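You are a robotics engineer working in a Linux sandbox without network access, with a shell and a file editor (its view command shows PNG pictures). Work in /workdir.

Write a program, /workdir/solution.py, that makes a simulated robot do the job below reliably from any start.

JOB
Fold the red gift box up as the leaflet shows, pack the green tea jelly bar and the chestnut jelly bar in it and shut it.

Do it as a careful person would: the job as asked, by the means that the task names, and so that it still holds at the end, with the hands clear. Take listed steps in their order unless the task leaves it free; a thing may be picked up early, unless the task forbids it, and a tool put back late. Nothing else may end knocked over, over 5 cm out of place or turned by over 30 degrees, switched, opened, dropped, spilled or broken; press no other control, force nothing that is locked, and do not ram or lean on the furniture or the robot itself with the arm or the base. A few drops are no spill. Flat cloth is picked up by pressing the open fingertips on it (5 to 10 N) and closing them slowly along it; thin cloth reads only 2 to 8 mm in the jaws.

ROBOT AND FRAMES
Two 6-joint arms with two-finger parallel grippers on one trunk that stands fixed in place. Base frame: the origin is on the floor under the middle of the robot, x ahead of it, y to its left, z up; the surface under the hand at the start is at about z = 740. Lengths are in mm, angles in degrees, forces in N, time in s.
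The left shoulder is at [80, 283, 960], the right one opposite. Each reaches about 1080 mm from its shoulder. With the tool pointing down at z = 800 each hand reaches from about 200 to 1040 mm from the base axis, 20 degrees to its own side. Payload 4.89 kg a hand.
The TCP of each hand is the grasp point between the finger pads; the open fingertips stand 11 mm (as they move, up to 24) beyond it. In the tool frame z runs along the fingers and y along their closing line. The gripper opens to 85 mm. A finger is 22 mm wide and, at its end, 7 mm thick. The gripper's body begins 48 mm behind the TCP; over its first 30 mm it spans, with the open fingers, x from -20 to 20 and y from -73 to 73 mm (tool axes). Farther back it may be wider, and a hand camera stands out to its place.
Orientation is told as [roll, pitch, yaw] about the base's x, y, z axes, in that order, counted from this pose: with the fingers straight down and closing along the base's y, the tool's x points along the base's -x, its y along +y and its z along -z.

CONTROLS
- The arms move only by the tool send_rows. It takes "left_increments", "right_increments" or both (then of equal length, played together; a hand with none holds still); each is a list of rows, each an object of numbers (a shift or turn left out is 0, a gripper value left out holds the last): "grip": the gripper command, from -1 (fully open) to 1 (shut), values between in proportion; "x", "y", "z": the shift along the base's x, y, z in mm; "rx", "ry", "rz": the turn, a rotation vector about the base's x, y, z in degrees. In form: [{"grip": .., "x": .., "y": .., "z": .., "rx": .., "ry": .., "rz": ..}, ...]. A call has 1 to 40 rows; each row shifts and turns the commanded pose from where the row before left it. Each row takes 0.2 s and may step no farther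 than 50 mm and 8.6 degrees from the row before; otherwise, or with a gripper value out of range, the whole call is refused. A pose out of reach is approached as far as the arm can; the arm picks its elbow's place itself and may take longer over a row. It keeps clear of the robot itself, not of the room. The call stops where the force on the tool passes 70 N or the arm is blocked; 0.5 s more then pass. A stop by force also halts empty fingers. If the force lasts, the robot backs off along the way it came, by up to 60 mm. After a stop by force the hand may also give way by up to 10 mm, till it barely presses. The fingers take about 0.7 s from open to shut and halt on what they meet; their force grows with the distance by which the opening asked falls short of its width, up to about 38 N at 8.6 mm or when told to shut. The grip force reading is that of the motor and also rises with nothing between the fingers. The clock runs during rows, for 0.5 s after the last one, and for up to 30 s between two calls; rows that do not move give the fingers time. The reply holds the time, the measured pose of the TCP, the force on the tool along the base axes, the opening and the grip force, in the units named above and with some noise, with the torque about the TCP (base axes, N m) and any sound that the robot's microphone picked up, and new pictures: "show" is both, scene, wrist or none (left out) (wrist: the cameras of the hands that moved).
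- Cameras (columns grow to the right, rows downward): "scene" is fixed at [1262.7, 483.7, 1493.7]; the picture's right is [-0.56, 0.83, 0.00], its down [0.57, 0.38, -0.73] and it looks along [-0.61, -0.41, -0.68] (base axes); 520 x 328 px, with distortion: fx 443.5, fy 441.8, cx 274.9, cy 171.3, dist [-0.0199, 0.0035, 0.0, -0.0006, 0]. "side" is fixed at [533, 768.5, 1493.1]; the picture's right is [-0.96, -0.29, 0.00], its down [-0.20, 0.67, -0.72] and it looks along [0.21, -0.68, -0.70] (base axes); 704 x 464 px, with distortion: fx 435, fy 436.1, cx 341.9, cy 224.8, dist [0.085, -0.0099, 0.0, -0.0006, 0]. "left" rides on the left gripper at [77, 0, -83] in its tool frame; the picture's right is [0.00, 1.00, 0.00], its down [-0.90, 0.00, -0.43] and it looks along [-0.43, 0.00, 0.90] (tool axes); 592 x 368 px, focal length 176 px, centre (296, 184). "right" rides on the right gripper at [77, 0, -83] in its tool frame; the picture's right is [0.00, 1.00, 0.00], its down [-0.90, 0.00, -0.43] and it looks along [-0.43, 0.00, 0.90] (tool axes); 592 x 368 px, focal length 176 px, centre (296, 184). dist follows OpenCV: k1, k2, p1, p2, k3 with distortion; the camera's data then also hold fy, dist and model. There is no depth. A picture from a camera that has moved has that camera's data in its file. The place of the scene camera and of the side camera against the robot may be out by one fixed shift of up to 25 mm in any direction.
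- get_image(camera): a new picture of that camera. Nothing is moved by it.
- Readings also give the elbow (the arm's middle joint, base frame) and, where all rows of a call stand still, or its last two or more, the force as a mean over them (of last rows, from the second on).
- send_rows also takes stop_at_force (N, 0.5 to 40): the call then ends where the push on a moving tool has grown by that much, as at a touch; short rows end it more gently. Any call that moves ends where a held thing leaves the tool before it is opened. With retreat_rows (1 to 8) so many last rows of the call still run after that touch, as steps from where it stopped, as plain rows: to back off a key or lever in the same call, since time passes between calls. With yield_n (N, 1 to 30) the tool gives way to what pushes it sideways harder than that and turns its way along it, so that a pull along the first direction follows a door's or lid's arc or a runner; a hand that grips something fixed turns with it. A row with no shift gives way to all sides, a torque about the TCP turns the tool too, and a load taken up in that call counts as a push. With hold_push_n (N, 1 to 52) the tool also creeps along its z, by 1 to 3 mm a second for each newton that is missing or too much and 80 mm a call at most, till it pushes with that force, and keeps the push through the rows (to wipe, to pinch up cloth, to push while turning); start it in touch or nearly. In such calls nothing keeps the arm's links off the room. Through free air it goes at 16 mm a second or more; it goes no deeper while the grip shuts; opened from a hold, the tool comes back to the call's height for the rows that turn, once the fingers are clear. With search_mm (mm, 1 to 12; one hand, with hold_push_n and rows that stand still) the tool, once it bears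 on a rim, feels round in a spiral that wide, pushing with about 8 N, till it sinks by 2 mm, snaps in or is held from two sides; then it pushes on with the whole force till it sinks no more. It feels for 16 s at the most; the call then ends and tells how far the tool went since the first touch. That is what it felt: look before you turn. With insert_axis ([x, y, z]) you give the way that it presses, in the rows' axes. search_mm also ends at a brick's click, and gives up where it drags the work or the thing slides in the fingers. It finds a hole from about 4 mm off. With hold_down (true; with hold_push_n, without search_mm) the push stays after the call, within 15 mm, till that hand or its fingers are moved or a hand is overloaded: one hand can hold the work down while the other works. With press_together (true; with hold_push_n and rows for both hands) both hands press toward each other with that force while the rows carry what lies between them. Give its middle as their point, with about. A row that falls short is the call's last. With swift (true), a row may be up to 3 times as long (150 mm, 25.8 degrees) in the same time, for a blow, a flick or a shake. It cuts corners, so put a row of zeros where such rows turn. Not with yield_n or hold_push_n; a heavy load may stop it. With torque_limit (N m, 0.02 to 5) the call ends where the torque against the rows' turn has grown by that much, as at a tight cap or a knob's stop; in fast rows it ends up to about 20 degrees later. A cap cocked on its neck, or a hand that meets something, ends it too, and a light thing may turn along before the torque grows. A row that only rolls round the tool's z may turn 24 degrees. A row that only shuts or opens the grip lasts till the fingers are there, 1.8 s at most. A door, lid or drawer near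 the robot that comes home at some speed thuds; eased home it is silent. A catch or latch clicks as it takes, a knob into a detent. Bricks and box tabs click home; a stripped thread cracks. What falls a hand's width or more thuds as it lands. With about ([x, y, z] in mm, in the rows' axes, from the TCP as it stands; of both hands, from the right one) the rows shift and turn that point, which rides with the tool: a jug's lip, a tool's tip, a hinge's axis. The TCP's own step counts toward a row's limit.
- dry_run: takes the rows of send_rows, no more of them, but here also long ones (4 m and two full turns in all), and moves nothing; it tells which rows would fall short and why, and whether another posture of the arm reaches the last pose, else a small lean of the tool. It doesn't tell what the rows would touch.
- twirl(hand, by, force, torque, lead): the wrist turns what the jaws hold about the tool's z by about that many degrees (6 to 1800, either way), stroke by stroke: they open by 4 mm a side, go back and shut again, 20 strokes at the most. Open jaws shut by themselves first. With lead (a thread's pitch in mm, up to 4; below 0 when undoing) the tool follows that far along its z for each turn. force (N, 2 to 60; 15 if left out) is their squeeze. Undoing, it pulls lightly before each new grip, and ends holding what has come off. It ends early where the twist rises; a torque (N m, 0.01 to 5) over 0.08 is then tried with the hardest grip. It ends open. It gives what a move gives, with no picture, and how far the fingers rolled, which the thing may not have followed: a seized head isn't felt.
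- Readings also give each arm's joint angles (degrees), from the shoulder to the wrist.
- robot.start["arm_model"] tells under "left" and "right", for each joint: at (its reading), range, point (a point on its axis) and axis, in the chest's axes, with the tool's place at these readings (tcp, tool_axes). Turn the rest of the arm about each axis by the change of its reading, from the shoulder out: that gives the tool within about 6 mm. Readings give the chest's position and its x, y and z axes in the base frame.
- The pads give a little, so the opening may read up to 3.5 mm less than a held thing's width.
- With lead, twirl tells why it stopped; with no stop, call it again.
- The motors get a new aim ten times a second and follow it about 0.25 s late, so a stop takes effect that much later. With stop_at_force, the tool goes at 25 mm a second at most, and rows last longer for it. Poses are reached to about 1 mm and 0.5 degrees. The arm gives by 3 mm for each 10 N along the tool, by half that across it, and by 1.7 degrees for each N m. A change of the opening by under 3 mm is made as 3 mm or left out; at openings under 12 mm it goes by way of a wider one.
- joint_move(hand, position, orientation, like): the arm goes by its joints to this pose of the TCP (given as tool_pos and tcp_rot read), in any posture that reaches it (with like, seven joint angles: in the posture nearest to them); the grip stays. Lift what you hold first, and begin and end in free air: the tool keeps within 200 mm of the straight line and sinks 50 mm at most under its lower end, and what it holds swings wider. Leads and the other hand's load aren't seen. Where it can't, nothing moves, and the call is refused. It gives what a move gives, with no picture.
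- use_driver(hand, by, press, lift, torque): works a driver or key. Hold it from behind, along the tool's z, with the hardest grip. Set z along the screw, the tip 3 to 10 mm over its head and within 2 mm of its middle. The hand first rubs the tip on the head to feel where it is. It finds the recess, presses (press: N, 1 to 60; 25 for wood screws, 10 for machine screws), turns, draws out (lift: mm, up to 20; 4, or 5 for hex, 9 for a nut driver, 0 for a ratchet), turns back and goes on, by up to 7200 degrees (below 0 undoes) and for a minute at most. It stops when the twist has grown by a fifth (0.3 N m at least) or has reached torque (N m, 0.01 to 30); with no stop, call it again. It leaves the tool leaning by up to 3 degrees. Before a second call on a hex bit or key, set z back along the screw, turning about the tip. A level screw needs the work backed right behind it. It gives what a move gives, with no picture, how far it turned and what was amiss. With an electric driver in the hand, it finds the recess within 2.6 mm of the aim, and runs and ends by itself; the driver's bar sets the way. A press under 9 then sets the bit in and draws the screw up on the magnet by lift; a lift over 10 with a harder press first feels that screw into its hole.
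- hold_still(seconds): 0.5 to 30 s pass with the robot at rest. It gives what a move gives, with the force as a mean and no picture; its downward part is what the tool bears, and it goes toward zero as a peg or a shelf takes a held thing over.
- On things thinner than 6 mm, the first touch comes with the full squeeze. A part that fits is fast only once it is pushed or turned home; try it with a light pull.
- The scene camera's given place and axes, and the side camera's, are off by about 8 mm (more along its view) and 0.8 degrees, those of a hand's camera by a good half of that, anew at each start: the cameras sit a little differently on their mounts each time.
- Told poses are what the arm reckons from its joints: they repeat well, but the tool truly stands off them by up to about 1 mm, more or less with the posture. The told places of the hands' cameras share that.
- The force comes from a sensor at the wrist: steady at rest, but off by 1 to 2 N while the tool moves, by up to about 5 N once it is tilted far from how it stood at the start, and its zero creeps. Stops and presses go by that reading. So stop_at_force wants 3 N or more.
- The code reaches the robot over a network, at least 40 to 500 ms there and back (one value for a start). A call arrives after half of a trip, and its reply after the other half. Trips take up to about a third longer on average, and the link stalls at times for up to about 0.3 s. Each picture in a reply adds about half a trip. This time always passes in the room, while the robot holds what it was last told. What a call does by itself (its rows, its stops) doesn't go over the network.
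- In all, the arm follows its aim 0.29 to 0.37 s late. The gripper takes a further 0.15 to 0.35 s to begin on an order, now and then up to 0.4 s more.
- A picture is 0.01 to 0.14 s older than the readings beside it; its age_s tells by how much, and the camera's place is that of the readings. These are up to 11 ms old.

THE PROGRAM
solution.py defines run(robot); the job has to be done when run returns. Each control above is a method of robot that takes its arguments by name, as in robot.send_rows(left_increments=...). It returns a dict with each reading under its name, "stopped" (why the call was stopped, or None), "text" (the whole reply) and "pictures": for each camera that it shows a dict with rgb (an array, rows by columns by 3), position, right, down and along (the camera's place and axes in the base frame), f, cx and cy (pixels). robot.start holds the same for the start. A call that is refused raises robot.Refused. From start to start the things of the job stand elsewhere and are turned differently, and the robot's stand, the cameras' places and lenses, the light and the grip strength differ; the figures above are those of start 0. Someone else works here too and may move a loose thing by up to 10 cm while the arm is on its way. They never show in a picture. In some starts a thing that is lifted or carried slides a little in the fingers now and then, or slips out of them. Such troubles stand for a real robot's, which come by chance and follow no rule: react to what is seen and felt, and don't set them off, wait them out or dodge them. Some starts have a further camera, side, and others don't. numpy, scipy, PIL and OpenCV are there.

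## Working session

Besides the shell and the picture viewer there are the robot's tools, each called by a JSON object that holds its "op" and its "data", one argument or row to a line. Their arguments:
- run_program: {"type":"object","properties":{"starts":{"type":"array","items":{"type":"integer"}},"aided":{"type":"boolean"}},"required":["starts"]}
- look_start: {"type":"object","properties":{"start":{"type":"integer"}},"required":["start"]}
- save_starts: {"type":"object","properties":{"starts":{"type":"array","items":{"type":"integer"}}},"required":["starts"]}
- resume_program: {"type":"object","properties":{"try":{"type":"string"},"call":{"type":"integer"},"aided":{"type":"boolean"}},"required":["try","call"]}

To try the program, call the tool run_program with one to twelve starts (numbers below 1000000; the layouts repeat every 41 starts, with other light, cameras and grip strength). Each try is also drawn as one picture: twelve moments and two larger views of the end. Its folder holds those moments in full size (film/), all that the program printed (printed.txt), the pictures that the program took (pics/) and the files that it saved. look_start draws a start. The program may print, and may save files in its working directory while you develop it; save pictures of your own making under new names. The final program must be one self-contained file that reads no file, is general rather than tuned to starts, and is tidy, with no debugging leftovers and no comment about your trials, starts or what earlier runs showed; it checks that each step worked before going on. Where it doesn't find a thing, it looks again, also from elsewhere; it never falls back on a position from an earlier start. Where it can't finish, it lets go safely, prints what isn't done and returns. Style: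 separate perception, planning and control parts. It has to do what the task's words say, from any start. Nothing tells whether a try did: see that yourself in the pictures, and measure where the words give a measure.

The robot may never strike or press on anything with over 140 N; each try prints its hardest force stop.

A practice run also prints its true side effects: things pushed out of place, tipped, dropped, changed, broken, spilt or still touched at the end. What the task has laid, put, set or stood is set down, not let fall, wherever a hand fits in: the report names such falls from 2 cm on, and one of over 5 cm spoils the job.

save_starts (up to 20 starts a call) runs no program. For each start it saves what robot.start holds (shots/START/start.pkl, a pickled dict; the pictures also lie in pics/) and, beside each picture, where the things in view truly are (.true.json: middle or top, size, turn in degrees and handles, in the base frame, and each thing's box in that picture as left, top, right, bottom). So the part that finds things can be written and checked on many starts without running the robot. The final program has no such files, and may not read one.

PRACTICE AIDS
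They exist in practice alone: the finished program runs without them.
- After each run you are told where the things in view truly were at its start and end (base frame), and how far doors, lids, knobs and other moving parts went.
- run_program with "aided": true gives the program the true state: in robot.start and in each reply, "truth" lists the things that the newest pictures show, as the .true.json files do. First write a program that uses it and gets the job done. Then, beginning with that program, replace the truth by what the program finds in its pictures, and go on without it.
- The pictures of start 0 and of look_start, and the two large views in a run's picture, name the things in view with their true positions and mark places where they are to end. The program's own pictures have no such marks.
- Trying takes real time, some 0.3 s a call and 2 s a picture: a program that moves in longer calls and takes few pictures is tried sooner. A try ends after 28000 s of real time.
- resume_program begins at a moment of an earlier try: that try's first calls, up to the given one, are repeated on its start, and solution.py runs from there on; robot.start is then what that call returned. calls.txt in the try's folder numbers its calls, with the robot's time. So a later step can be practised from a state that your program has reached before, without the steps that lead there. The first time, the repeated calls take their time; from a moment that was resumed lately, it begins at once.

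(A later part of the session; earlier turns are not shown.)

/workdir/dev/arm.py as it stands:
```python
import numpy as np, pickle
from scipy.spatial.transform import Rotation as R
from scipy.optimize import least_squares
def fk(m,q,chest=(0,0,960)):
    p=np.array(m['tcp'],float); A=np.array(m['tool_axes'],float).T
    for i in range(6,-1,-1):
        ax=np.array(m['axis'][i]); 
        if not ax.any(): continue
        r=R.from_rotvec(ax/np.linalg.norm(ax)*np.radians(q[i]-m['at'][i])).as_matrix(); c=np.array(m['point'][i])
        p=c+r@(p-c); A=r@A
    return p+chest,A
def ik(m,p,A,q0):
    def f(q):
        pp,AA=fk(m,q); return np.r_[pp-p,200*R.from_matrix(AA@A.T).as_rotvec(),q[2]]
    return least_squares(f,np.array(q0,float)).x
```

{"op": "run_program", "data": {
  "starts": [40,41,43,44,46,47,48,51,52,55]
}}

```text
start 40: the program ran to its end; ended at 531 s after 272 calls; force stops 0; side effects: none; picture: runs/055_start40/film.png
truly, at the start (base frame, mm): red gift box middle [680.0, -22.0, 741.0], turned -20.0 degrees; green tea jelly bar middle [876.0, 300.0, 751.0], turned 86.0 degrees; red gift box inside top [681.0, -21.0, 742.0], turned -20.0 degrees; chestnut jelly bar middle [632.0, -352.0, 751.0], turned -160.0 degrees; red gift box inner wall middle [629.0, -160.0, 741.0], turned to -0.0 degrees (shut 90.0, open 0.0); red gift box wall top middle [639.0, -134.0, 741.0], turned to -0.0 degrees (shut 90.0, open 0.0); red gift box lid flap middle [770.0, 223.0, 741.0], turned to -0.0 degrees (shut 90.0, open 0.0); red gift box front wall middle [649.0, -107.0, 741.0], turned to -0.0 degrees (shut 90.0, open 0.0); red gift box left lid wing middle [642.0, 185.0, 741.0], turned to 0.0 degrees (shut 90.0, open 0.0); red gift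 box right front ear middle [758.0, -148.0, 741.0], turned to -0.0 degrees (shut 90.0, open 0.0); red gift box lid middle [742.0, 145.0, 741.0], turned to 0.0 degrees (shut 90.0, open 0.0); red gift box left front ear middle [539.0, -67.0, 741.0], turned to -0.0 degrees (shut 90.0, open 0.0); red gift box left back ear middle [602.0, 103.0, 741.0], turned to 0.0 degrees (shut 90.0, open 0.0); red gift box back wall middle [711.0, 63.0, 741.0], turned to -0.0 degrees (shut 90.0, open 0.0); red gift box right side middle [790.0, -62.0, 741.0], turned to -0.0 degrees (shut 90.0, open 0.0); red gift box right lid wing middle [843.0, 111.0, 741.0], turned to 0.0 degrees (shut 90.0, open 0.0)
truly, at the end (base frame, mm): red gift box middle [564.0, -2.0, 741.0], turned -88.0 degrees; green tea jelly bar middle [564.0, 33.0, 753.0], turned 91.0 degrees; red gift box inside top [566.0, -2.0, 742.0], turned -88.0 degrees; chestnut jelly bar middle [568.0, -37.0, 753.0], turned 92.0 degrees; red gift box right back ear middle [628.0, -64.0, 767.0], turned to 90.5 degrees (shut 90.0, open 0.0); red gift box left back ear middle [625.0, 63.0, 767.0], turned to 90.5 degrees (shut 90.0, open 0.0); red gift box right lid wing middle [569.0, -90.0, 772.0], turned to 88.0 degrees (shut 90.0, open 0.0); red gift box left lid wing middle [564.0, 86.0, 772.0], turned to 88.0 degrees (shut 90.0, open 0.0); red gift box right side middle [567.0, -93.0, 767.0], turned to 89.4 degrees (shut 90.0, open 0.0); red gift box left side middle [562.0, 89.0, 767.0], turned to 89.4 degrees (shut 90.0, open 0.0); red gift box lid middle [569.0, -2.0, 791.0], turned to 92.9 degrees (shut 90.0, open 0.0); red gift box back wall middle [630.0, -1.0, 767.0], turned to 88.4 degrees (shut 90.0, open 0.0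)
truly, parts that move: red gift box inner wall turns from 90 (shut) to 0 (open) degrees: -0 at the start, -0 to 125.4 on the way, 92.4 at the end; red gift box wall top turns from 90 (shut) to 0 (open) degrees: -0 at the start, -0 to 87.5 on the way, 86.8 at the end; red gift box lid flap turns from 90 (shut) to 0 (open) degrees: -0 at the start, -0 to 108.2 on the way, 87 at the end; red gift box front wall turns from 90 (shut) to 0 (open) degrees: -0 at the start, -0.1 to 90.6 on the way, 89.5 at the end; red gift box left lid wing turns from 90 (shut) to 0 (open) degrees: 0 at the start, 0 to 88 on the way, 88 at the end; red gift box right front ear turns from 90 (shut) to 0 (open) degrees: -0 at the start, -28.2 to 138.8 on the way, 89.6 at the end; red gift box lid turns from 90 (shut) to 0 (open) degrees: 0 at the start, -1.3 to 92.9 on the way, 92.9 at the end; red gift box left front ear turns from 90 (shut) to 0 (open) degrees: -0 at the start, -32.4 to 139.2 on the way, 89.6 at the end
The box is folded, both bars are in it and the lid is shut.

start 41: the program ran to its end; ended at 592 s after 305 calls; force stops 0; side effects: none; picture: runs/055_start41/film.png
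truly, at the start (base frame, mm): red gift box middle [637.0, 124.0, 741.0], turned -113.0 degrees; green tea jelly bar middle [737.0, 449.0, 751.0], turned -138.0 degrees; red gift box inside top [638.0, 124.0, 742.0], turned -113.0 degrees; chestnut jelly bar middle [839.0, -317.0, 751.0], turned -84.0 degrees; red gift box left front ear middle [598.0, 267.0, 741.0], turned to -0.0 degrees (shut 90.0, open 0.0); red gift box left side middle [682.0, 232.0, 741.0], turned to -0.0 degrees (shut 90.0, open 0.0); red gift box right lid wing middle [762.0, -45.0, 741.0], turned to 0.0 degrees (shut 90.0, open 0.0); red gift box right back ear middle [674.0, -19.0, 741.0], turned to 0.0 degrees (shut 90.0, open 0.0); red gift box left back ear middle [765.0, 197.0, 741.0], turned to 0.0 degrees (shut 90.0, open 0.0); red gift box right side middle [591.0, 16.0, 741.0], turned to -0.0 degrees (shut 90.0, open 0.0); red gift box front wall middle [553.0, 159.0, 741.0], turned to -0.0 degrees (shut 90.0, open 0.0); red gift box wall top middle [527.0, 170.0, 741.0], turned to -0.0 degrees (shut 90.0, open 0.0); red gift box inner wall middle [501.0, 181.0, 741.0], turned to -0.0 degrees (shut 90.0, open 0.0); red gift box lid middle [801.0, 55.0, 741.0], turned to 0.0 degrees (shut 90.0, open 0.0); red gift box left lid wing middle [845.0, 152.0, 741.0], turned to 0.0 degrees (shut 90.0, open 0.0); red gift box lid flap middle [877.0, 23.0, 741.0], turned to -0.0 degrees (shut 90.0, open 0.0)
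truly, at the end (base frame, mm): red gift box middle [563.0, -1.0, 741.0], turned -92.0 degrees; green tea jelly bar middle [566.0, 34.0, 753.0], turned -92.0 degrees; red gift box inside top [564.0, -1.0, 742.0], turned -92.0 degrees; chestnut jelly bar middle [564.0, -37.0, 753.0], turned -92.0 degrees; red gift box left lid wing middle [568.0, 87.0, 772.0], turned to 88.0 degrees (shut 90.0, open 0.0); red gift box right lid wing middle [563.0, -89.0, 772.0], turned to 88.0 degrees (shut 90.0, open 0.0); red gift box right back ear middle [623.0, -66.0, 767.0], turned to 90.1 degrees (shut 90.0, open 0.0); red gift box left back ear middle [627.0, 61.0, 767.0], turned to 89.9 degrees (shut 90.0, open 0.0); red gift box left side middle [566.0, 91.0, 767.0], turned to 89.3 degrees (shut 90.0, open 0.0); red gift box right side middle [560.0, -92.0, 767.0], turned to 89.3 degrees (shut 90.0, open 0.0); red gift box lid middle [569.0, -1.0, 792.0], turned to 92.9 degrees (shut 90.0, open 0.0); red gift box back wall middle [629.0, -3.0, 767.0], turned to 88.0 degrees (shut 90.0, open 0.0); red gift box left front ear middle [503.0, 63.0, 767.0], turned to 89.6 degrees (shut 90.0, open 0.0); red gift box right front ear middle [499.0, -61.0, 767.0], turned to 89.6 degrees (shut 90.0, open 0.0); red gift box wall top middle [501.0, 1.0, 793.0], turned to 86.9 degrees (shut 90.0, open 0.0)
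truly, parts that move: red gift box left front ear turns from 90 (shut) to 0 (open) degrees: -0 at the start, -32.5 to 139.6 on the way, 89.6 at the end; red gift box left side turns from 90 (shut) to 0 (open) degrees: -0 at the start, -0 to 89.3 on the way, 89.3 at the end; red gift box right lid wing turns from 90 (shut) to 0 (open) degrees: 0 at the start, 0 to 90.3 on the way, 88 at the end; red gift box right back ear turns from 90 (shut) to 0 (open) degrees: 0 at the start, -30.8 to 90.1 on the way, 90.1 at the end; red gift box left back ear turns from 90 (shut) to 0 (open) degrees: 0 at the start, -34.1 to 90 on the way, 89.9 at the end; red gift box right side turns from 90 (shut) to 0 (open) degrees: -0 at the start, -0 to 89.3 on the way, 89.3 at the end; red gift box front wall turns from 90 (shut) to 0 (open) degrees: -0 at the start, -0.1 to 90.5 on the way, 89.5 at the end; red gift box wall top turns from 90 (shut) to 0 (open) degrees: -0 at the start, -0 to 88.6 on the way, 86.9 at the end
Backing off: the arm met something: stopped in row 12 (left hand): the held thing left the tool; the commanded pose is now the measured one
The box is folded, both bars are in it and the lid is shut.

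start 43: the program ran to its end; ended at 626 s after 347 calls; force stops 0; side effects: none; picture: runs/055_start43/film.png
truly, at the start (base frame, mm): red gift box middle [671.0, 177.0, 741.0], turned 145.0 degrees; green tea jelly bar middle [503.0, 429.0, 751.0], turned 132.0 degrees; red gift box inside top [670.0, 176.0, 742.0], turned 145.0 degrees; chestnut jelly bar middle [753.0, -145.0, 751.0], turned -171.0 degrees; red gift box right front ear middle [627.0, 319.0, 741.0], turned to -0.0 degrees (shut 90.0, open 0.0); red gift box lid flap middle [522.0, -37.0, 741.0], turned to -0.0 degrees (shut 90.0, open 0.0); red gift box lid middle [570.0, 31.0, 741.0], turned to 0.0 degrees (shut 90.0, open 0.0); red gift box left lid wing middle [656.0, -33.0, 741.0], turned to 0.0 degrees (shut 90.0, open 0.0); red gift box inner wall middle [754.0, 298.0, 741.0], turned to -0.0 degrees (shut 90.0, open 0.0); red gift box wall top middle [739.0, 275.0, 741.0], turned to -0.0 degrees (shut 90.0, open 0.0); red gift box right side middle [575.0, 244.0, 741.0], turned to -0.0 degrees (shut 90.0, open 0.0); red gift box front wall middle [722.0, 252.0, 741.0], turned to -0.0 degrees (shut 90.0, open 0.0); red gift box right lid wing middle [480.0, 89.0, 741.0], turned to 0.0 degrees (shut 90.0, open 0.0); red gift box back wall middle [619.0, 103.0, 741.0], turned to -0.0 degrees (shut 90.0, open 0.0); red gift box left back ear middle [716.0, 37.0, 741.0], turned to 0.0 degrees (shut 90.0, open 0.0); red gift box right back ear middle [524.0, 170.0, 741.0], turned to 0.0 degrees (shut 90.0, open 0.0)
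truly, at the end (base frame, mm): red gift box middle [571.0, -5.0, 741.0], turned -93.0 degrees; green tea jelly bar middle [577.0, 30.0, 753.0], turned 88.0 degrees; red gift box inside top [572.0, -5.0, 742.0], turned -93.0 degrees; chestnut jelly bar middle [570.0, -41.0, 753.0], turned 88.0 degrees; red gift box right lid wing middle [569.0, -93.0, 772.0], turned to 88.0 degrees (shut 90.0, open 0.0); red gift box left lid wing middle [577.0, 83.0, 772.0], turned to 88.0 degrees (shut 90.0, open 0.0); red gift box right side middle [567.0, -96.0, 767.0], turned to 89.3 degrees (shut 90.0, open 0.0); red gift box left side middle [575.0, 86.0, 767.0], turned to 89.3 degrees (shut 90.0, open 0.0); red gift box right back ear middle [630.0, -71.0, 767.0], turned to 89.6 degrees (shut 90.0, open 0.0); red gift box lid middle [576.0, -5.0, 792.0], turned to 93.2 degrees (shut 90.0, open 0.0); red gift box right front ear middle [506.0, -64.0, 767.0], turned to 89.6 degrees (shut 90.0, open 0.0); red gift box left front ear middle [511.0, 59.0, 767.0], turned to 89.6 degrees (shut 90.0, open 0.0); red gift box left back ear middle [636.0, 55.0, 767.0], turned to 89.6 degrees (shut 90.0, open 0.0); red gift box wall top middle [508.0, -2.0, 793.0], turned to 87.6 degrees (shut 90.0, open 0.0); red gift box back wall middle [636.0, -8.0, 767.0], turned to 87.7 degrees (shut 90.0, open 0.0); red gift box lid flap middle [515.0, -3.0, 769.0], turned to 86.7 degrees (shut 90.0, open 0.0)
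truly, parts that move: red gift box right front ear turns from 90 (shut) to 0 (open) degrees: -0 at the start, -33.1 to 139.3 on the way, 89.6 at the end; red gift box lid flap turns from 90 (shut) to 0 (open) degrees: -0 at the start, -0 to 106.7 on the way, 86.7 at the end; red gift box lid turns from 90 (shut) to 0 (open) degrees: 0 at the start, -1.5 to 93.2 on the way, 93.2 at the end; red gift box left lid wing turns from 90 (shut) to 0 (open) degrees: 0 at the start, 0 to 88 on the way, 88 at the end; red gift box inner wall turns from 90 (shut) to 0 (open) degrees: -0 at the start, -0.1 to 126.2 on the way, 91.6 at the end; red gift box wall top turns from 90 (shut) to 0 (open) degrees: -0 at the start, -0 to 87.9 on the way, 87.6 at the end; red gift box right side turns from 90 (shut) to 0 (open) degrees: -0 at the start, -0 to 89.8 on the way, 89.3 at the end; red gift box front wall turns from 90 (shut) to 0 (open) degrees: -0 at the start, -0.1 to 90.5 on the way, 89.5 at the end
Backing off: the arm met something: stopped in row 14 (right hand): the held thing left the tool; the commanded pose is now the measured one
Backing off: the arm met something: stopped in row 15 (left hand): the held thing left the tool; the commanded pose is now the measured one
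Backing off: the arm met something: stopped in row 10 (right hand): the held thing left the tool; the commanded pose is now the measured one
The box is folded, both bars are in it and the lid is shut.

start 44: the program ran to its end; ended at 277 s after 168 calls; force stops 0; side effects: none; picture: runs/055_start44/film.png
truly, at the start (base frame, mm): red gift box middle [607.0, -129.0, 741.0], turned 16.0 degrees; green tea jelly bar middle [590.0, 303.0, 751.0], turned 134.0 degrees; red gift box inside top [607.0, -128.0, 742.0], turned 16.0 degrees; chestnut jelly bar middle [511.0, -358.0, 751.0], turned -42.0 degrees; red gift box lid flap middle [537.0, 122.0, 741.0], turned to -0.0 degrees (shut 90.0, open 0.0); red gift box lid middle [559.0, 42.0, 741.0], turned to 0.0 degrees (shut 90.0, open 0.0); red gift box right lid wing middle [661.0, 74.0, 741.0], turned to 0.0 degrees (shut 90.0, open 0.0); red gift box left lid wing middle [455.0, 16.0, 741.0], turned to 0.0 degrees (shut 90.0, open 0.0); red gift box back wall middle [583.0, -42.0, 741.0], turned to -0.0 degrees (shut 90.0, open 0.0); red gift box left front ear middle [520.0, -249.0, 741.0], turned to -0.0 degrees (shut 90.0, open 0.0); red gift box right back ear middle [695.0, -11.0, 741.0], turned to 0.0 degrees (shut 90.0, open 0.0); red gift box left back ear middle [471.0, -74.0, 741.0], turned to 0.0 degrees (shut 90.0, open 0.0); red gift box inner wall middle [647.0, -271.0, 741.0], turned to -0.0 degrees (shut 90.0, open 0.0); red gift box wall top middle [640.0, -244.0, 741.0], turned to -0.0 degrees (shut 90.0, open 0.0); red gift box front wall middle [632.0, -216.0, 741.0], turned to -0.0 degrees (shut 90.0, open 0.0); red gift box left side middle [495.0, -161.0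, 741.0], turned to -0.0 degrees (shut 90.0, open 0.0)
truly, at the end (base frame, mm): red gift box middle [529.0, 60.0, 741.0], turned -90.0 degrees; green tea jelly bar middle [588.0, 348.0, 751.0], turned 90.0 degrees; red gift box inside top [531.0, 60.0, 742.0], turned -90.0 degrees; chestnut jelly bar middle [486.0, -420.0, 751.0], turned -90.0 degrees; red gift box left back ear middle [619.0, 177.0, 741.0], turned to 0.1 degrees (shut 90.0, open 0.0); red gift box left lid wing middle [710.0, 167.0, 741.0], turned to 0.8 degrees (shut 90.0, open 0.0); red gift box left side middle [529.0, 177.0, 741.0], turned to -0.0 degrees (shut 90.0, open 0.0); red gift box back wall middle [620.0, 60.0, 741.0], turned to 0.0 degrees (shut 90.0, open 0.0); red gift box right back ear middle [620.0, -57.0, 741.0], turned to 0.1 degrees (shut 90.0, open 0.0); red gift box lid middle [707.0, 60.0, 741.0], turned to -0.0 degrees (shut 90.0, open 0.0); red gift box right side middle [530.0, -57.0, 741.0], turned to -0.0 degrees (shut 90.0, open 0.0); red gift box right lid wing middle [711.0, -47.0, 741.0], turned to 0.8 degrees (shut 90.0, open 0.0); red gift box left front ear middle [438.0, 177.0, 741.0], turned to 0.2 degrees (shut 90.0, open 0.0)
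truly, parts that move: red gift box lid flap turns from 90 (shut) to 0 (open) degrees: -0 at the start, -0 to 0.5 on the way, 0.5 at the end; red gift box lid turns from 90 (shut) to 0 (open) degrees: 0 at the start, 0 to 0.1 on the way, -0 at the end; red gift box right lid wing turns from 90 (shut) to 0 (open) degrees: 0 at the start, 0 to 0.8 on the way, 0.8 at the end; red gift box left lid wing turns from 90 (shut) to 0 (open) degrees: 0 at the start, 0 to 0.9 on the way, 0.8 at the end; red gift box back wall turns from 90 (shut) to 0 (open) degrees: -0 at the start, -0.1 to -0 on the way, 0 at the end; red gift box left front ear turns from 90 (shut) to 0 (open) degrees: -0 at the start, -0 to 0.2 on the way, 0.2 at the end; red gift box right back ear turns from 90 (shut) to 0 (open) degrees: 0 at the start, 0 to 0.1 on the way, 0.1 at the end; red gift box left back ear turns from 90 (shut) to 0 (open) degrees: 0 at the start, 0 to 0.1 on the way, 0.1 at the end
Could not lay the blank square to the robot: it did not work in several tries.
Not done: lay the blank square to the robot; fold the left side up; fold the right side up; fold the left ears in; fold the right ears in; fold the front wall over and lock its tabs; crease the left wing; crease the right wing; crease the flap; fold the back wall up; pack the green tea jelly bar; pack the chestnut jelly bar; shut the lid.

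start 46: the program ran to its end; ended at 610 s after 318 calls; force stops 0; side effects: none; picture: runs/055_start46/film.png
truly, at the start (base frame, mm): red gift box middle [714.0, -118.0, 741.0], turned 114.0 degrees; green tea jelly bar middle [615.0, 280.0, 751.0], turned -61.0 degrees; red gift box inside top [713.0, -118.0, 742.0], turned 114.0 degrees; chestnut jelly bar middle [753.0, -346.0, 751.0], turned -105.0 degrees; red gift box left lid wing middle [591.0, -289.0, 741.0], turned to 0.0 degrees (shut 90.0, open 0.0); red gift box lid middle [551.0, -189.0, 741.0], turned to 0.0 degrees (shut 90.0, open 0.0); red gift box lid flap middle [475.0, -223.0, 741.0], turned to -0.0 degrees (shut 90.0, open 0.0); red gift box left back ear middle [679.0, -261.0, 741.0], turned to 0.0 degrees (shut 90.0, open 0.0); red gift box back wall middle [631.0, -154.0, 741.0], turned to -0.0 degrees (shut 90.0, open 0.0); red gift box right lid wing middle [505.0, -93.0, 741.0], turned to 0.0 degrees (shut 90.0, open 0.0); red gift box left side middle [761.0, -225.0, 741.0], turned to -0.0 degrees (shut 90.0, open 0.0); red gift box right back ear middle [584.0, -47.0, 741.0], turned to 0.0 degrees (shut 90.0, open 0.0); red gift box right side middle [666.0, -11.0, 741.0], turned to -0.0 degrees (shut 90.0, open 0.0); red gift box right front ear middle [750.0, 26.0, 741.0], turned to -0.0 degrees (shut 90.0, open 0.0); red gift box left front ear middle [845.0, -188.0, 741.0], turned to -0.0 degrees (shut 90.0, open 0.0); red gift box front wall middle [797.0, -81.0, 741.0], turned to -0.0 degrees (shut 90.0, open 0.0)
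truly, at the end (base frame, mm): red gift box middle [563.0, -1.0, 741.0], turned -92.0 degrees; green tea jelly bar middle [570.0, 33.0, 753.0], turned -92.0 degrees; red gift box inside top [564.0, -1.0, 742.0], turned -92.0 degrees; chestnut jelly bar middle [562.0, -36.0, 753.0], turned -92.0 degrees; red gift box left lid wing middle [569.0, 87.0, 773.0], turned to 88.0 degrees (shut 90.0, open 0.0); red gift box right lid wing middle [562.0, -90.0, 773.0], turned to 88.0 degrees (shut 90.0, open 0.0); red gift box left side middle [566.0, 90.0, 767.0], turned to 89.2 degrees (shut 90.0, open 0.0); red gift box right side middle [559.0, -93.0, 767.0], turned to 89.2 degrees (shut 90.0, open 0.0); red gift box right back ear middle [623.0, -67.0, 767.0], turned to 89.6 degrees (shut 90.0, open 0.0); red gift box left back ear middle [628.0, 60.0, 767.0], turned to 89.6 degrees (shut 90.0, open 0.0); red gift box lid middle [569.0, -2.0, 793.0], turned to 92.3 degrees (shut 90.0, open 0.0); red gift box left front ear middle [503.0, 63.0, 767.0], turned to 89.6 degrees (shut 90.0, open 0.0); red gift box right front ear middle [498.0, -61.0, 767.0], turned to 89.6 degrees (shut 90.0, open 0.0); red gift box wall top middle [500.0, 1.0, 793.0], turned to 85.7 degrees (shut 90.0, open 0.0); red gift box back wall middle [629.0, -4.0, 767.0], turned to 87.7 degrees (shut 90.0, open 0.0); red gift box lid flap middle [507.0, 1.0, 771.0], turned to 87.5 degrees (shut 90.0, open 0.0)
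truly, parts that move: red gift box left lid wing turns from 90 (shut) to 0 (open) degrees: 0 at the start, 0 to 88 on the way, 88 at the end; red gift box lid turns from 90 (shut) to 0 (open) degrees: 0 at the start, -1.3 to 92.3 on the way, 92.3 at the end; red gift box lid flap turns from 90 (shut) to 0 (open) degrees: -0 at the start, -0 to 106.2 on the way, 87.5 at the end; red gift box left back ear turns from 90 (shut) to 0 (open) degrees: 0 at the start, -34.7 to 89.6 on the way, 89.6 at the end; red gift box back wall turns from 90 (shut) to 0 (open) degrees: -0 at the start, -0.6 to 90.5 on the way, 87.7 at the end; red gift box right lid wing turns from 90 (shut) to 0 (open) degrees: 0 at the start, 0 to 89.8 on the way, 88 at the end; red gift box left side turns from 90 (shut) to 0 (open) degrees: -0 at the start, -0 to 89.2 on the way, 89.2 at the end; red gift box right back ear turns from 90 (shut) to 0 (open) degrees: 0 at the start, -36.6 to 90.1 on the way, 89.6 at the end
The box is folded, both bars are in it and the lid is shut.

start 47: the program ran to its end; ended at 765 s after 350 calls; force stops 0; side effects: none; picture: runs/055_start47/film.png
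truly, at the start (base frame, mm): red gift box middle [712.0, -41.0, 741.0], turned 66.0 degrees; green tea jelly bar middle [507.0, 234.0, 751.0], turned 106.0 degrees; red gift box inside top [711.0, -41.0, 742.0], turned 66.0 degrees; chestnut jelly bar middle [665.0, -354.0, 751.0], turned -29.0 degrees; red gift box right lid wing middle [592.0, 131.0, 741.0], turned to 0.0 degrees (shut 90.0, open 0.0); red gift box left side middle [664.0, -148.0, 741.0], turned to -0.0 degrees (shut 90.0, open 0.0); red gift box left back ear middle [582.0, -111.0, 741.0], turned to 0.0 degrees (shut 90.0, open 0.0); red gift box right back ear middle [679.0, 102.0, 741.0], turned to 0.0 degrees (shut 90.0, open 0.0); red gift box left front ear middle [747.0, -186.0, 741.0], turned to -0.0 degrees (shut 90.0, open 0.0); red gift box left lid wing middle [503.0, -64.0, 741.0], turned to 0.0 degrees (shut 90.0, open 0.0); red gift box lid middle [551.0, 32.0, 741.0], turned to 0.0 degrees (shut 90.0, open 0.0); red gift box right side middle [761.0, 65.0, 741.0], turned to -0.0 degrees (shut 90.0, open 0.0); red gift box lid flap middle [475.0, 66.0, 741.0], turned to -0.0 degrees (shut 90.0, open 0.0); red gift box back wall middle [630.0, -4.0, 741.0], turned to -0.0 degrees (shut 90.0, open 0.0); red gift box front wall middle [795.0, -79.0, 741.0], turned to -0.0 degrees (shut 90.0, open 0.0); red gift box wall top middle [821.0, -91.0, 741.0], turned to -0.0 degrees (shut 90.0, open 0.0)
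truly, at the end (base frame, mm): red gift box middle [564.0, -2.0, 741.0], turned -92.0 degrees; green tea jelly bar middle [568.0, 35.0, 753.0], turned 88.0 degrees; red gift box inside top [565.0, -2.0, 742.0], turned -92.0 degrees; chestnut jelly bar middle [566.0, -37.0, 753.0], turned -92.0 degrees; red gift box right lid wing middle [563.0, -90.0, 772.0], turned to 88.0 degrees (shut 90.0, open 0.0); red gift box left lid wing middle [569.0, 86.0, 772.0], turned to 88.0 degrees (shut 90.0, open 0.0); red gift box right side middle [561.0, -94.0, 767.0], turned to 89.3 degrees (shut 90.0, open 0.0); red gift box left side middle [567.0, 89.0, 767.0], turned to 89.3 degrees (shut 90.0, open 0.0); red gift box left back ear middle [628.0, 59.0, 767.0], turned to 89.6 degrees (shut 90.0, open 0.0); red gift box lid middle [569.0, -2.0, 792.0], turned to 92.9 degrees (shut 90.0, open 0.0); red gift box left front ear middle [503.0, 62.0, 767.0], turned to 89.6 degrees (shut 90.0, open 0.0); red gift box right front ear middle [499.0, -62.0, 767.0], turned to 89.6 degrees (shut 90.0, open 0.0); red gift box wall top middle [501.0, 0.0, 793.0], turned to 86.3 degrees (shut 90.0, open 0.0); red gift box back wall middle [629.0, -4.0, 767.0], turned to 87.7 degrees (shut 90.0, open 0.0); red gift box lid flap middle [507.0, 0.0, 769.0], turned to 87.0 degrees (shut 90.0, open 0.0); red gift box inner wall middle [504.0, 0.0, 768.0], turned to 92.9 degrees (shut 90.0, open 0.0)
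truly, parts that move: red gift box right lid wing turns from 90 (shut) to 0 (open) degrees: 0 at the start, 0 to 90 on the way, 88 at the end; red gift box left side turns from 90 (shut) to 0 (open) degrees: -0 at the start, -0 to 89.3 on the way, 89.3 at the end; red gift box left back ear turns from 90 (shut) to 0 (open) degrees: 0 at the start, -30.8 to 89.8 on the way, 89.6 at the end; red gift box right back ear turns from 90 (shut) to 0 (open) degrees: 0 at the start, -35 to 90.8 on the way, 89.6 at the end; red gift box left front ear turns from 90 (shut) to 0 (open) degrees: -0 at the start, -30.9 to 139.4 on the way, 89.6 at the end; red gift box left lid wing turns from 90 (shut) to 0 (open) degrees: 0 at the start, 0 to 88 on the way, 88 at the end; red gift box lid turns from 90 (shut) to 0 (open) degrees: 0 at the start, -1.5 to 92.9 on the way, 92.9 at the end; red gift box right side turns from 90 (shut) to 0 (open) degrees: -0 at the start, -0 to 89.7 on the way, 89.3 at the end
Backing off: the edge did not come up
Backing off: the arm met something: stopped in row 6 (left hand): the held thing left the tool; the commanded pose is now the measured one
The box is folded, both bars are in it and the lid is shut.

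start 48: the program ran to its end; ended at 593 s after 282 calls; force stops 0; side effects: none; picture: runs/055_start48/film.png
truly, at the start (base frame, mm): red gift box middle [699.0, -117.0, 741.0], turned -17.0 degrees; green tea jelly bar middle [806.0, 291.0, 751.0], turned -22.0 degrees; red gift box inside top [699.0, -116.0, 742.0], turned -17.0 degrees; chestnut jelly bar middle [863.0, -400.0, 751.0], turned 107.0 degrees; red gift box lid flap middle [775.0, 132.0, 741.0], turned to -0.0 degrees (shut 90.0, open 0.0); red gift box left lid wing middle [650.0, 88.0, 741.0], turned to 0.0 degrees (shut 90.0, open 0.0); red gift box lid middle [751.0, 53.0, 741.0], turned to 0.0 degrees (shut 90.0, open 0.0); red gift box left back ear middle [614.0, 3.0, 741.0], turned to 0.0 degrees (shut 90.0, open 0.0); red gift box right lid wing middle [854.0, 25.0, 741.0], turned to 0.0 degrees (shut 90.0, open 0.0); red gift box back wall middle [725.0, -30.0, 741.0], turned to -0.0 degrees (shut 90.0, open 0.0); red gift box right back ear middle [837.0, -65.0, 741.0], turned to 0.0 degrees (shut 90.0, open 0.0); red gift box left side middle [587.0, -83.0, 741.0], turned to -0.0 degrees (shut 90.0, open 0.0)
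truly, at the end (base frame, mm): red gift box middle [564.0, 0.0, 741.0], turned -89.0 degrees; green tea jelly bar middle [564.0, 33.0, 753.0], turned 91.0 degrees; red gift box inside top [565.0, 0.0, 742.0], turned -89.0 degrees; chestnut jelly bar middle [564.0, -37.0, 753.0], turned 91.0 degrees; red gift box right lid wing middle [568.0, -88.0, 773.0], turned to 88.0 degrees (shut 90.0, open 0.0); red gift box left lid wing middle [565.0, 88.0, 773.0], turned to 88.0 degrees (shut 90.0, open 0.0); red gift box left back ear middle [625.0, 64.0, 767.0], turned to 89.6 degrees (shut 90.0, open 0.0); red gift box right back ear middle [628.0, -63.0, 767.0], turned to 89.6 degrees (shut 90.0, open 0.0); red gift box right side middle [566.0, -92.0, 767.0], turned to 89.3 degrees (shut 90.0, open 0.0); red gift box left side middle [562.0, 91.0, 767.0], turned to 89.3 degrees (shut 90.0, open 0.0); red gift box lid middle [570.0, 0.0, 792.0], turned to 92.8 degrees (shut 90.0, open 0.0); red gift box back wall middle [630.0, 1.0, 767.0], turned to 87.7 degrees (shut 90.0, open 0.0); red gift box right front ear middle [503.0, -64.0, 767.0], turned to 89.6 degrees (shut 90.0, open 0.0); red gift box left front ear middle [501.0, 60.0, 767.0], turned to 89.6 degrees (shut 90.0, open 0.0); red gift box wall top middle [502.0, -2.0, 793.0], turned to 86.0 degrees (shut 90.0, open 0.0)
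truly, parts that move: red gift box lid flap turns from 90 (shut) to 0 (open) degrees: -0 at the start, -0 to 105.8 on the way, 87.1 at the end; red gift box left lid wing turns from 90 (shut) to 0 (open) degrees: 0 at the start, 0 to 88 on the way, 88 at the end; red gift box lid turns from 90 (shut) to 0 (open) degrees: 0 at the start, -1.4 to 92.8 on the way, 92.8 at the end; red gift box left back ear turns from 90 (shut) to 0 (open) degrees: 0 at the start, -34.8 to 90.7 on the way, 89.6 at the end; red gift box right lid wing turns from 90 (shut) to 0 (open) degrees: 0 at the start, 0 to 89.5 on the way, 88 at the end; red gift box back wall turns from 90 (shut) to 0 (open) degrees: -0 at the start, -0.1 to 90.5 on the way, 87.7 at the end; red gift box right back ear turns from 90 (shut) to 0 (open) degrees: 0 at the start, -35.3 to 90.1 on the way, 89.6 at the end; red gift box left side turns from 90 (shut) to 0 (open) degrees: -0 at the start, -0 to 89.3 on the way, 89.3 at the end
The box is folded, both bars are in it and the lid is shut.

start 51: the program ran to its end; ended at 539 s after 285 calls; force stops 0; side effects: none; picture: runs/055_start51/film.png
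truly, at the start (base frame, mm): red gift box middle [641.0, 70.0, 741.0], turned -135.0 degrees; green tea jelly bar middle [693.0, 382.0, 751.0], turned -134.0 degrees; red gift box inside top [642.0, 69.0, 742.0], turned -135.0 degrees; chestnut jelly bar middle [732.0, -303.0, 751.0], turned 154.0 degrees; red gift box right lid wing middle [693.0, -134.0, 741.0], turned to 0.0 degrees (shut 90.0, open 0.0); red gift box left front ear middle [658.0, 217.0, 741.0], turned to -0.0 degrees (shut 90.0, open 0.0); red gift box right back ear middle [622.0, -76.0, 741.0], turned to 0.0 degrees (shut 90.0, open 0.0); red gift box lid flap middle [825.0, -114.0, 741.0], turned to -0.0 degrees (shut 90.0, open 0.0); red gift box lid middle [766.0, -56.0, 741.0], turned to 0.0 degrees (shut 90.0, open 0.0); red gift box inner wall middle [537.0, 174.0, 741.0], turned to -0.0 degrees (shut 90.0, open 0.0); red gift box left side middle [723.0, 153.0, 741.0], turned to -0.0 degrees (shut 90.0, open 0.0); red gift box back wall middle [705.0, 6.0, 741.0], turned to -0.0 degrees (shut 90.0, open 0.0); red gift box wall top middle [556.0, 154.0, 741.0], turned to -0.0 degrees (shut 90.0, open 0.0); red gift box right side middle [558.0, -13.0, 741.0], turned to -0.0 degrees (shut 90.0, open 0.0); red gift box front wall middle [577.0, 134.0, 741.0], turned to -0.0 degrees (shut 90.0, open 0.0); red gift box left lid wing middle [845.0, 18.0, 741.0], turned to 0.0 degrees (shut 90.0, open 0.0)
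truly, at the end (base frame, mm): red gift box middle [563.0, -1.0, 741.0], turned -93.0 degrees; green tea jelly bar middle [567.0, 35.0, 753.0], turned -93.0 degrees; red gift box inside top [564.0, -1.0, 742.0], turned -93.0 degrees; chestnut jelly bar middle [563.0, -36.0, 753.0], turned 87.0 degrees; red gift box left lid wing middle [570.0, 87.0, 773.0], turned to 88.0 degrees (shut 90.0, open 0.0); red gift box right lid wing middle [561.0, -89.0, 773.0], turned to 88.0 degrees (shut 90.0, open 0.0); red gift box right back ear middle [622.0, -67.0, 767.0], turned to 89.9 degrees (shut 90.0, open 0.0); red gift box left back ear middle [628.0, 60.0, 767.0], turned to 89.9 degrees (shut 90.0, open 0.0); red gift box left side middle [568.0, 90.0, 767.0], turned to 89.2 degrees (shut 90.0, open 0.0); red gift box right side middle [559.0, -92.0, 767.0], turned to 89.2 degrees (shut 90.0, open 0.0); red gift box lid middle [569.0, -1.0, 793.0], turned to 92.4 degrees (shut 90.0, open 0.0); red gift box back wall middle [629.0, -4.0, 767.0], turned to 88.0 degrees (shut 90.0, open 0.0); red gift box left front ear middle [504.0, 64.0, 767.0], turned to 89.6 degrees (shut 90.0, open 0.0); red gift box right front ear middle [498.0, -60.0, 767.0], turned to 89.6 degrees (shut 90.0, open 0.0); red gift box wall top middle [501.0, 2.0, 793.0], turned to 86.0 degrees (shut 90.0, open 0.0)
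truly, parts that move: red gift box right lid wing turns from 90 (shut) to 0 (open) degrees: 0 at the start, 0 to 89.9 on the way, 88 at the end; red gift box left front ear turns from 90 (shut) to 0 (open) degrees: -0 at the start, -33 to 139.6 on the way, 89.6 at the end; red gift box right back ear turns from 90 (shut) to 0 (open) degrees: 0 at the start, -35.2 to 90.1 on the way, 89.9 at the end; red gift box lid flap turns from 90 (shut) to 0 (open) degrees: -0 at the start, -0 to 110.1 on the way, 87.5 at the end; red gift box lid turns from 90 (shut) to 0 (open) degrees: 0 at the start, -1.4 to 92.4 on the way, 92.4 at the end; red gift box inner wall turns from 90 (shut) to 0 (open) degrees: -0 at the start, -0 to 124.6 on the way, 93.2 at the end; red gift box left side turns from 90 (shut) to 0 (open) degrees: -0 at the start, -0 to 89.2 on the way, 89.2 at the end; red gift box back wall turns from 90 (shut) to 0 (open) degrees: -0 at the start, -0.1 to 90.5 on the way, 88 at the end
The box is folded, both bars are in it and the lid is shut.

start 52: the program ran to its end; ended at 566 s after 294 calls; force stops 0; side effects: none; picture: runs/055_start52/film.png
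truly, at the start (base frame, mm): red gift box middle [633.0, -106.0, 741.0], turned -63.0 degrees; green tea jelly bar middle [752.0, 193.0, 751.0], turned -34.0 degrees; red gift box inside top [634.0, -105.0, 742.0], turned -63.0 degrees; chestnut jelly bar middle [831.0, -411.0, 751.0], turned -174.0 degrees; red gift box left side middle [580.0, -1.0, 741.0], turned to -0.0 degrees (shut 90.0, open 0.0); red gift box left back ear middle [661.0, 39.0, 741.0], turned to 0.0 degrees (shut 90.0, open 0.0); red gift box left front ear middle [499.0, -43.0, 741.0], turned to -0.0 degrees (shut 90.0, open 0.0); red gift box right front ear middle [604.0, -251.0, 741.0], turned to -0.0 degrees (shut 90.0, open 0.0); red gift box left lid wing middle [747.0, 72.0, 741.0], turned to 0.0 degrees (shut 90.0, open 0.0); red gift box right side middle [686.0, -210.0, 741.0], turned to -0.0 degrees (shut 90.0, open 0.0); red gift box back wall middle [714.0, -65.0, 741.0], turned to -0.0 degrees (shut 90.0, open 0.0); red gift box inner wall middle [502.0, -172.0, 741.0], turned to -0.0 degrees (shut 90.0, open 0.0); red gift box wall top middle [527.0, -159.0, 741.0], turned to -0.0 degrees (shut 90.0, open 0.0); red gift box front wall middle [552.0, -147.0, 741.0], turned to -0.0 degrees (shut 90.0, open 0.0); red gift box lid middle [792.0, -25.0, 741.0], turned to 0.0 degrees (shut 90.0, open 0.0); red gift box right back ear middle [766.0, -169.0, 741.0], turned to 0.0 degrees (shut 90.0, open 0.0)
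truly, at the end (base frame, mm): red gift box middle [564.0, -63.0, 741.0], turned -94.0 degrees; green tea jelly bar middle [571.0, -28.0, 753.0], turned 86.0 degrees; red gift box inside top [565.0, -63.0, 742.0], turned -94.0 degrees; chestnut jelly bar middle [565.0, -96.0, 753.0], turned 86.0 degrees; red gift box right back ear middle [622.0, -130.0, 767.0], turned to 89.6 degrees (shut 90.0, open 0.0); red gift box right lid wing middle [560.0, -151.0, 772.0], turned to 88.0 degrees (shut 90.0, open 0.0); red gift box lid middle [569.0, -63.0, 792.0], turned to 92.9 degrees (shut 90.0, open 0.0); red gift box right side middle [557.0, -154.0, 767.0], turned to 89.3 degrees (shut 90.0, open 0.0); red gift box back wall middle [629.0, -67.0, 767.0], turned to 87.7 degrees (shut 90.0, open 0.0); red gift box wall top middle [501.0, -58.0, 793.0], turned to 85.9 degrees (shut 90.0, open 0.0); red gift box right front ear middle [497.0, -120.0, 767.0], turned to 89.6 degrees (shut 90.0, open 0.0); red gift box left lid wing middle [572.0, 25.0, 772.0], turned to 88.0 degrees (shut 90.0, open 0.0); red gift box left side middle [570.0, 28.0, 767.0], turned to 89.3 degrees (shut 90.0, open 0.0); red gift box left back ear middle [631.0, -4.0, 767.0], turned to 89.6 degrees (shut 90.0, open 0.0); red gift box lid flap middle [508.0, -59.0, 769.0], turned to 86.9 degrees (shut 90.0, open 0.0); red gift box inner wall middle [504.0, -58.0, 768.0], turned to 93.3 degrees (shut 90.0, open 0.0)
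truly, parts that move: red gift box left side turns from 90 (shut) to 0 (open) degrees: -0 at the start, -0 to 89.3 on the way, 89.3 at the end; red gift box left back ear turns from 90 (shut) to 0 (open) degrees: 0 at the start, -34 to 90.2 on the way, 89.6 at the end; red gift box left front ear turns from 90 (shut) to 0 (open) degrees: -0 at the start, -32.4 to 139.7 on the way, 89.6 at the end; red gift box right front ear turns from 90 (shut) to 0 (open) degrees: -0 at the start, -32.5 to 140.3 on the way, 89.6 at the end; red gift box left lid wing turns from 90 (shut) to 0 (open) degrees: 0 at the start, 0 to 88 on the way, 88 at the end; red gift box right side turns from 90 (shut) to 0 (open) degrees: -0 at the start, -0 to 91.4 on the way, 89.3 at the end; red gift box back wall turns from 90 (shut) to 0 (open) degrees: -0 at the start, -0.1 to 90.5 on the way, 87.7 at the end; red gift box inner wall turns from 90 (shut) to 0 (open) degrees: -0 at the start, -0 to 125 on the way, 93.3 at the end
The box is folded, both bars are in it and the lid is shut.

start 55: the program ran to its end; ended at 630 s after 312 calls; force stops 0; side effects: none; picture: runs/055_start55/film.png
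truly, at the start (base frame, mm): red gift box middle [749.0, 112.0, 741.0], turned -171.0 degrees; green tea jelly bar middle [803.0, 362.0, 751.0], turned 135.0 degrees; red gift box inside top [749.0, 110.0, 742.0], turned -171.0 degrees; chestnut jelly bar middle [779.0, -350.0, 751.0], turned 103.0 degrees; red gift box right front ear middle [619.0, 183.0, 741.0], turned to -0.0 degrees (shut 90.0, open 0.0); red gift box right side middle [633.0, 93.0, 741.0], turned to -0.0 degrees (shut 90.0, open 0.0); red gift box inner wall middle [725.0, 257.0, 741.0], turned to -0.0 degrees (shut 90.0, open 0.0); red gift box wall top middle [729.0, 229.0, 741.0], turned to -0.0 degrees (shut 90.0, open 0.0); red gift box front wall middle [734.0, 201.0, 741.0], turned to -0.0 degrees (shut 90.0, open 0.0); red gift box right lid wing middle [672.0, -84.0, 741.0], turned to 0.0 degrees (shut 90.0, open 0.0); red gift box right back ear middle [648.0, 4.0, 741.0], turned to 0.0 degrees (shut 90.0, open 0.0); red gift box left front ear middle [849.0, 221.0, 741.0], turned to -0.0 degrees (shut 90.0, open 0.0); red gift box back wall middle [763.0, 22.0, 741.0], turned to -0.0 degrees (shut 90.0, open 0.0); red gift box lid flap middle [791.0, -146.0, 741.0], turned to -0.0 degrees (shut 90.0, open 0.0); red gift box lid middle [778.0, -64.0, 741.0], turned to 0.0 degrees (shut 90.0, open 0.0); red gift box left side middle [864.0, 131.0, 741.0], turned to -0.0 degrees (shut 90.0, open 0.0)
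truly, at the end (base frame, mm): red gift box middle [563.0, 0.0, 741.0], turned -93.0 degrees; green tea jelly bar middle [567.0, 35.0, 753.0], turned 87.0 degrees; red gift box inside top [564.0, 0.0, 742.0], turned -93.0 degrees; chestnut jelly bar middle [562.0, -35.0, 753.0], turned 87.0 degrees; red gift box right back ear middle [622.0, -67.0, 767.0], turned to 89.6 degrees (shut 90.0, open 0.0); red gift box left back ear middle [628.0, 60.0, 767.0], turned to 89.6 degrees (shut 90.0, open 0.0); red gift box left lid wing middle [569.0, 88.0, 773.0], turned to 88.0 degrees (shut 90.0, open 0.0); red gift box right lid wing middle [561.0, -88.0, 773.0], turned to 88.0 degrees (shut 90.0, open 0.0); red gift box left side middle [567.0, 91.0, 767.0], turned to 89.2 degrees (shut 90.0, open 0.0); red gift box right side middle [558.0, -91.0, 767.0], turned to 89.2 degrees (shut 90.0, open 0.0); red gift box lid middle [568.0, 0.0, 793.0], turned to 92.5 degrees (shut 90.0, open 0.0); red gift box back wall middle [628.0, -3.0, 767.0], turned to 87.7 degrees (shut 90.0, open 0.0)
truly, parts that move: red gift box right front ear turns from 90 (shut) to 0 (open) degrees: -0 at the start, -32.3 to 139.8 on the way, 89.6 at the end; red gift box right side turns from 90 (shut) to 0 (open) degrees: -0 at the start, -0 to 89.2 on the way, 89.2 at the end; red gift box inner wall turns from 90 (shut) to 0 (open) degrees: -0 at the start, -0 to 124.9 on the way, 92.9 at the end; red gift box wall top turns from 90 (shut) to 0 (open) degrees: -0 at the start, -0 to 88.1 on the way, 86.3 at the end; red gift box front wall turns from 90 (shut) to 0 (open) degrees: -0 at the start, -0.1 to 90.5 on the way, 89.5 at the end; red gift box right lid wing turns from 90 (shut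) to 0 (open) degrees: 0 at the start, 0 to 89.8 on the way, 88 at the end; red gift box right back ear turns from 90 (shut) to 0 (open) degrees: 0 at the start, -33.2 to 90.1 on the way, 89.6 at the end; red gift box left front ear turns from 90 (shut) to 0 (open) degrees: -0 at the start, -27.8 to 139.4 on the way, 89.6 at the end
Backing off: the arm met something: stopped in row 8 (left hand): the held thing left the tool; the commanded pose is now the measured one
Backing off: the green tea jelly bar is not where it was
The box is folded, both bars are in it and the lid is shut.
```

View /workdir/runs/055_start44/film.png

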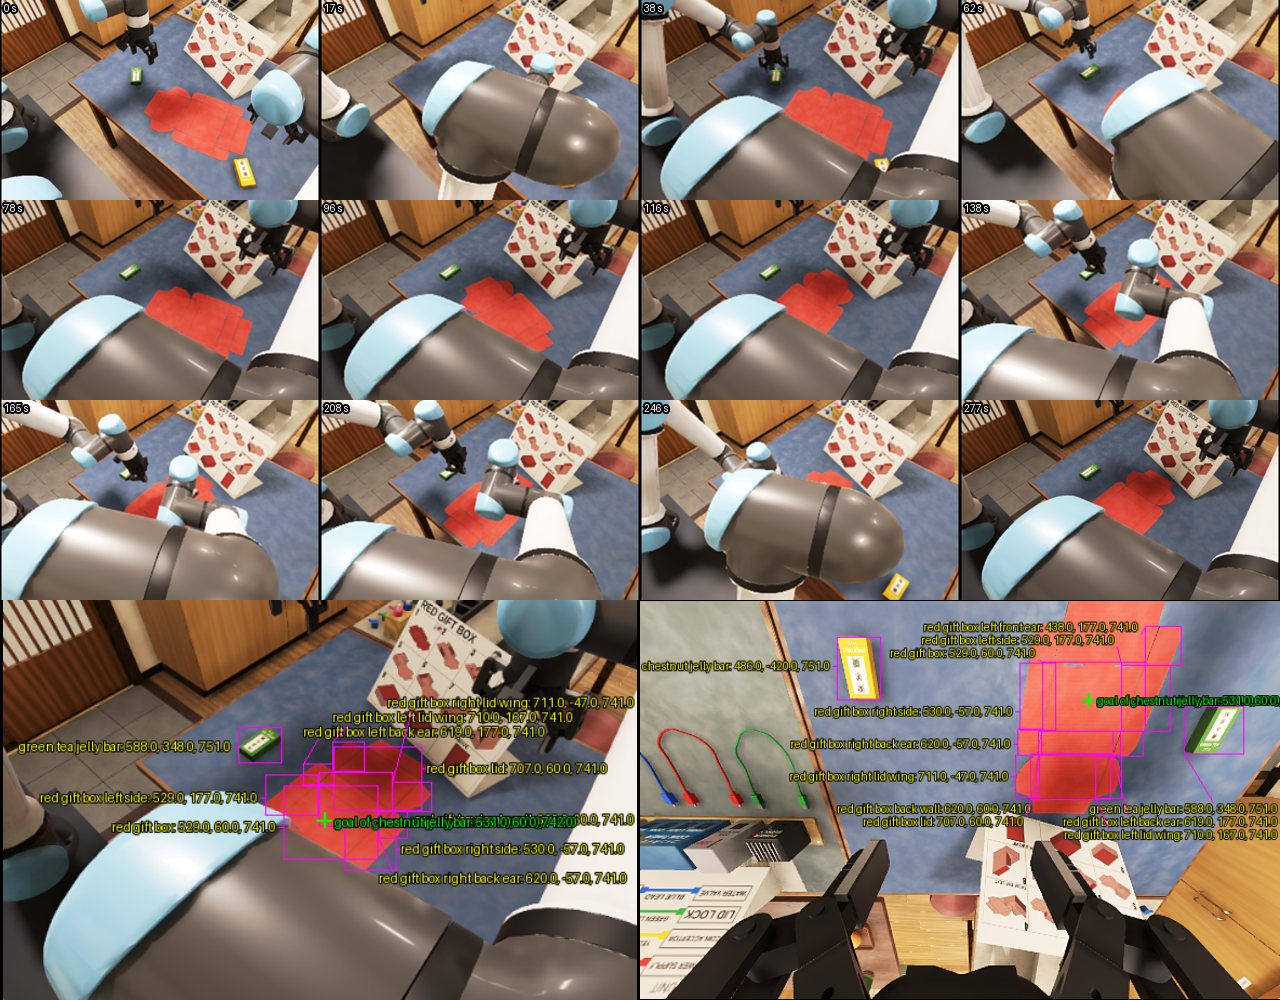

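```bash
cd /workdir && cp solution.py dev/solution_055.py && ls runs/055_start44 runs/055_start44/pics | head -30; sed -n '1,70p' runs/055_start44/calls.txt | cut -c1-200; cat dev/t_reach.py | head -50
```

```text
runs/055_start44:
calls.txt
film
film.png
pics
printed.txt
solution.py

runs/055_start44/pics:
000_left.json
000_left.png
000_right.json
000_right.png
000_scene.json
000_scene.png
000_side.json
000_side.png
003_left.json
003_left.png
004_right.json
004_right.png
007_left.json
007_left.png
008_right.json
008_right.png
011_left.json
011_left.png
012_right.json
012_right.png
020_left.json
1 1.6 s send_rows
2 3.5 s send_rows
3 3.7 s get_image
4 4.2 s get_image
5 6.8 s send_rows
6 7.1 s get_image
7 7.5 s get_image
8 12.4 s send_rows
9 12.6 s get_image
10 13.1 s get_image
11 17.4 s send_rows
12 19.5 s send_rows
13 22.4 s send_rows
14 24.3 s send_rows
15 28.1 s send_rows
16 28.4 s get_image
17 28.8 s get_image
18 32.3 s send_rows
19 34.2 s send_rows
20 34.5 s get_image
21 36.2 s send_rows
22 36.5 s get_image
23 37.9 s send_rows
24 40.0 s send_rows
25 42.5 s send_rows
26 45.2 s send_rows
27 46.2 s send_rows
28 48.6 s send_rows
29 50.7 s send_rows
30 52.5 s send_rows
31 54.6 s send_rows
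32 56.5 s send_rows
33 56.8 s get_image
34 58.4 s send_rows
35 58.7 s get_image
36 60.2 s send_rows
37 62.3 s send_rows
38 65.0 s send_rows
39 67.4 s send_rows
40 68.5 s send_rows
41 70.8 s send_rows
42 72.9 s send_rows
43 74.7 s send_rows
44 77.6 s send_rows
45 77.9 s get_image
46 78.3 s get_image
47 82.4 s send_rows
48 82.7 s get_image
49 83.2 s get_image
50 85.2 s send_rows
51 87.3 s send_rows
52 88.8 s send_rows
53 91.4 s send_rows
54 92.9 s send_rows
55 96.2 s send_rows
56 96.5 s get_image
57 96.9 s get_image
58 101.0 s send_rows
59 101.3 s get_image
60 101.7 s get_image
61 103.8 s send_rows
62 105.8 s send_rows
63 107.3 s send_rows
64 110.8 s send_rows
65 112.3 s send_rows
66 115.6 s send_rows
67 115.9 s get_image
68 116.3 s get_image
69 121.0 s send_rows
70 121.2 s get_image
import sys,pickle,glob; sys.path.insert(0,'dev')
exec(''.join(open(f).read() for f in sorted(glob.glob('src/[1-4]*.py'))))
from arm import *
st=pickle.load(open('shots/31/start.pkl','rb')); M=st['arm_model']
np.set_printoptions(suppress=True,precision=0,linewidth=200)
print(M['right']['range'],M['left']['range'])
def chk(name,hand,path):
    m=M[hand]; q=np.array(st[hand+'_joint angles'],float); Q=[];E=0
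    for p,A,*_ in path:
        q=ik(m,p,A,q); Q.append(q); E=max(E,np.linalg.norm(fk(m,q)[0]-p))
    Q=np.array(Q); print(f'{name:14s}{hand[0]} err {E:.0f}',Q.min(0)[[0,1,3,4,5,6]],Q.max(0)[[0,1,3,4,5,6]])
for x in (383,473,590):
    b=Frame((x,0,740),-90); print('box',x)
    chk('wing','right',[wing_pose(b,0,0,110)]+[wing_pose(b,w,0) for w in range(0,91,10)]+[wing_pose(b,45,0,70)])
    chk('flap','right',[b.pose((110,280,140),tool_axes(BACK),TIP)]+Panel(b,(20,283.5),BACK,44.8).fold(120))
    chk('lid','right',sum(lid_paths(b,30,0),[])+[lid_pose(b,90,91)]); chk('stop','left',[stop_pose(b,25,150),stop_pose(b),stop_pose(b,60,165)])
    chk('tuck','left',[tuck_pose(b,58,50,off=70),tuck_pose(b,70,116)])
for x in (463,590,698):
    b=Frame((x,0,740),-90); print('tray',x)
    chk('front','right',front_path(b))
    chk('cfront','right',creased_front_path(b,50))
    chk('ridge','left',[ridge_pose(b,125,-100),ridge_pose(b,50)])
    for s in HAND:
        for e in (1,-1): chk(f'ear{e}',HAND[s],ear_path(b,s,e,86))
```

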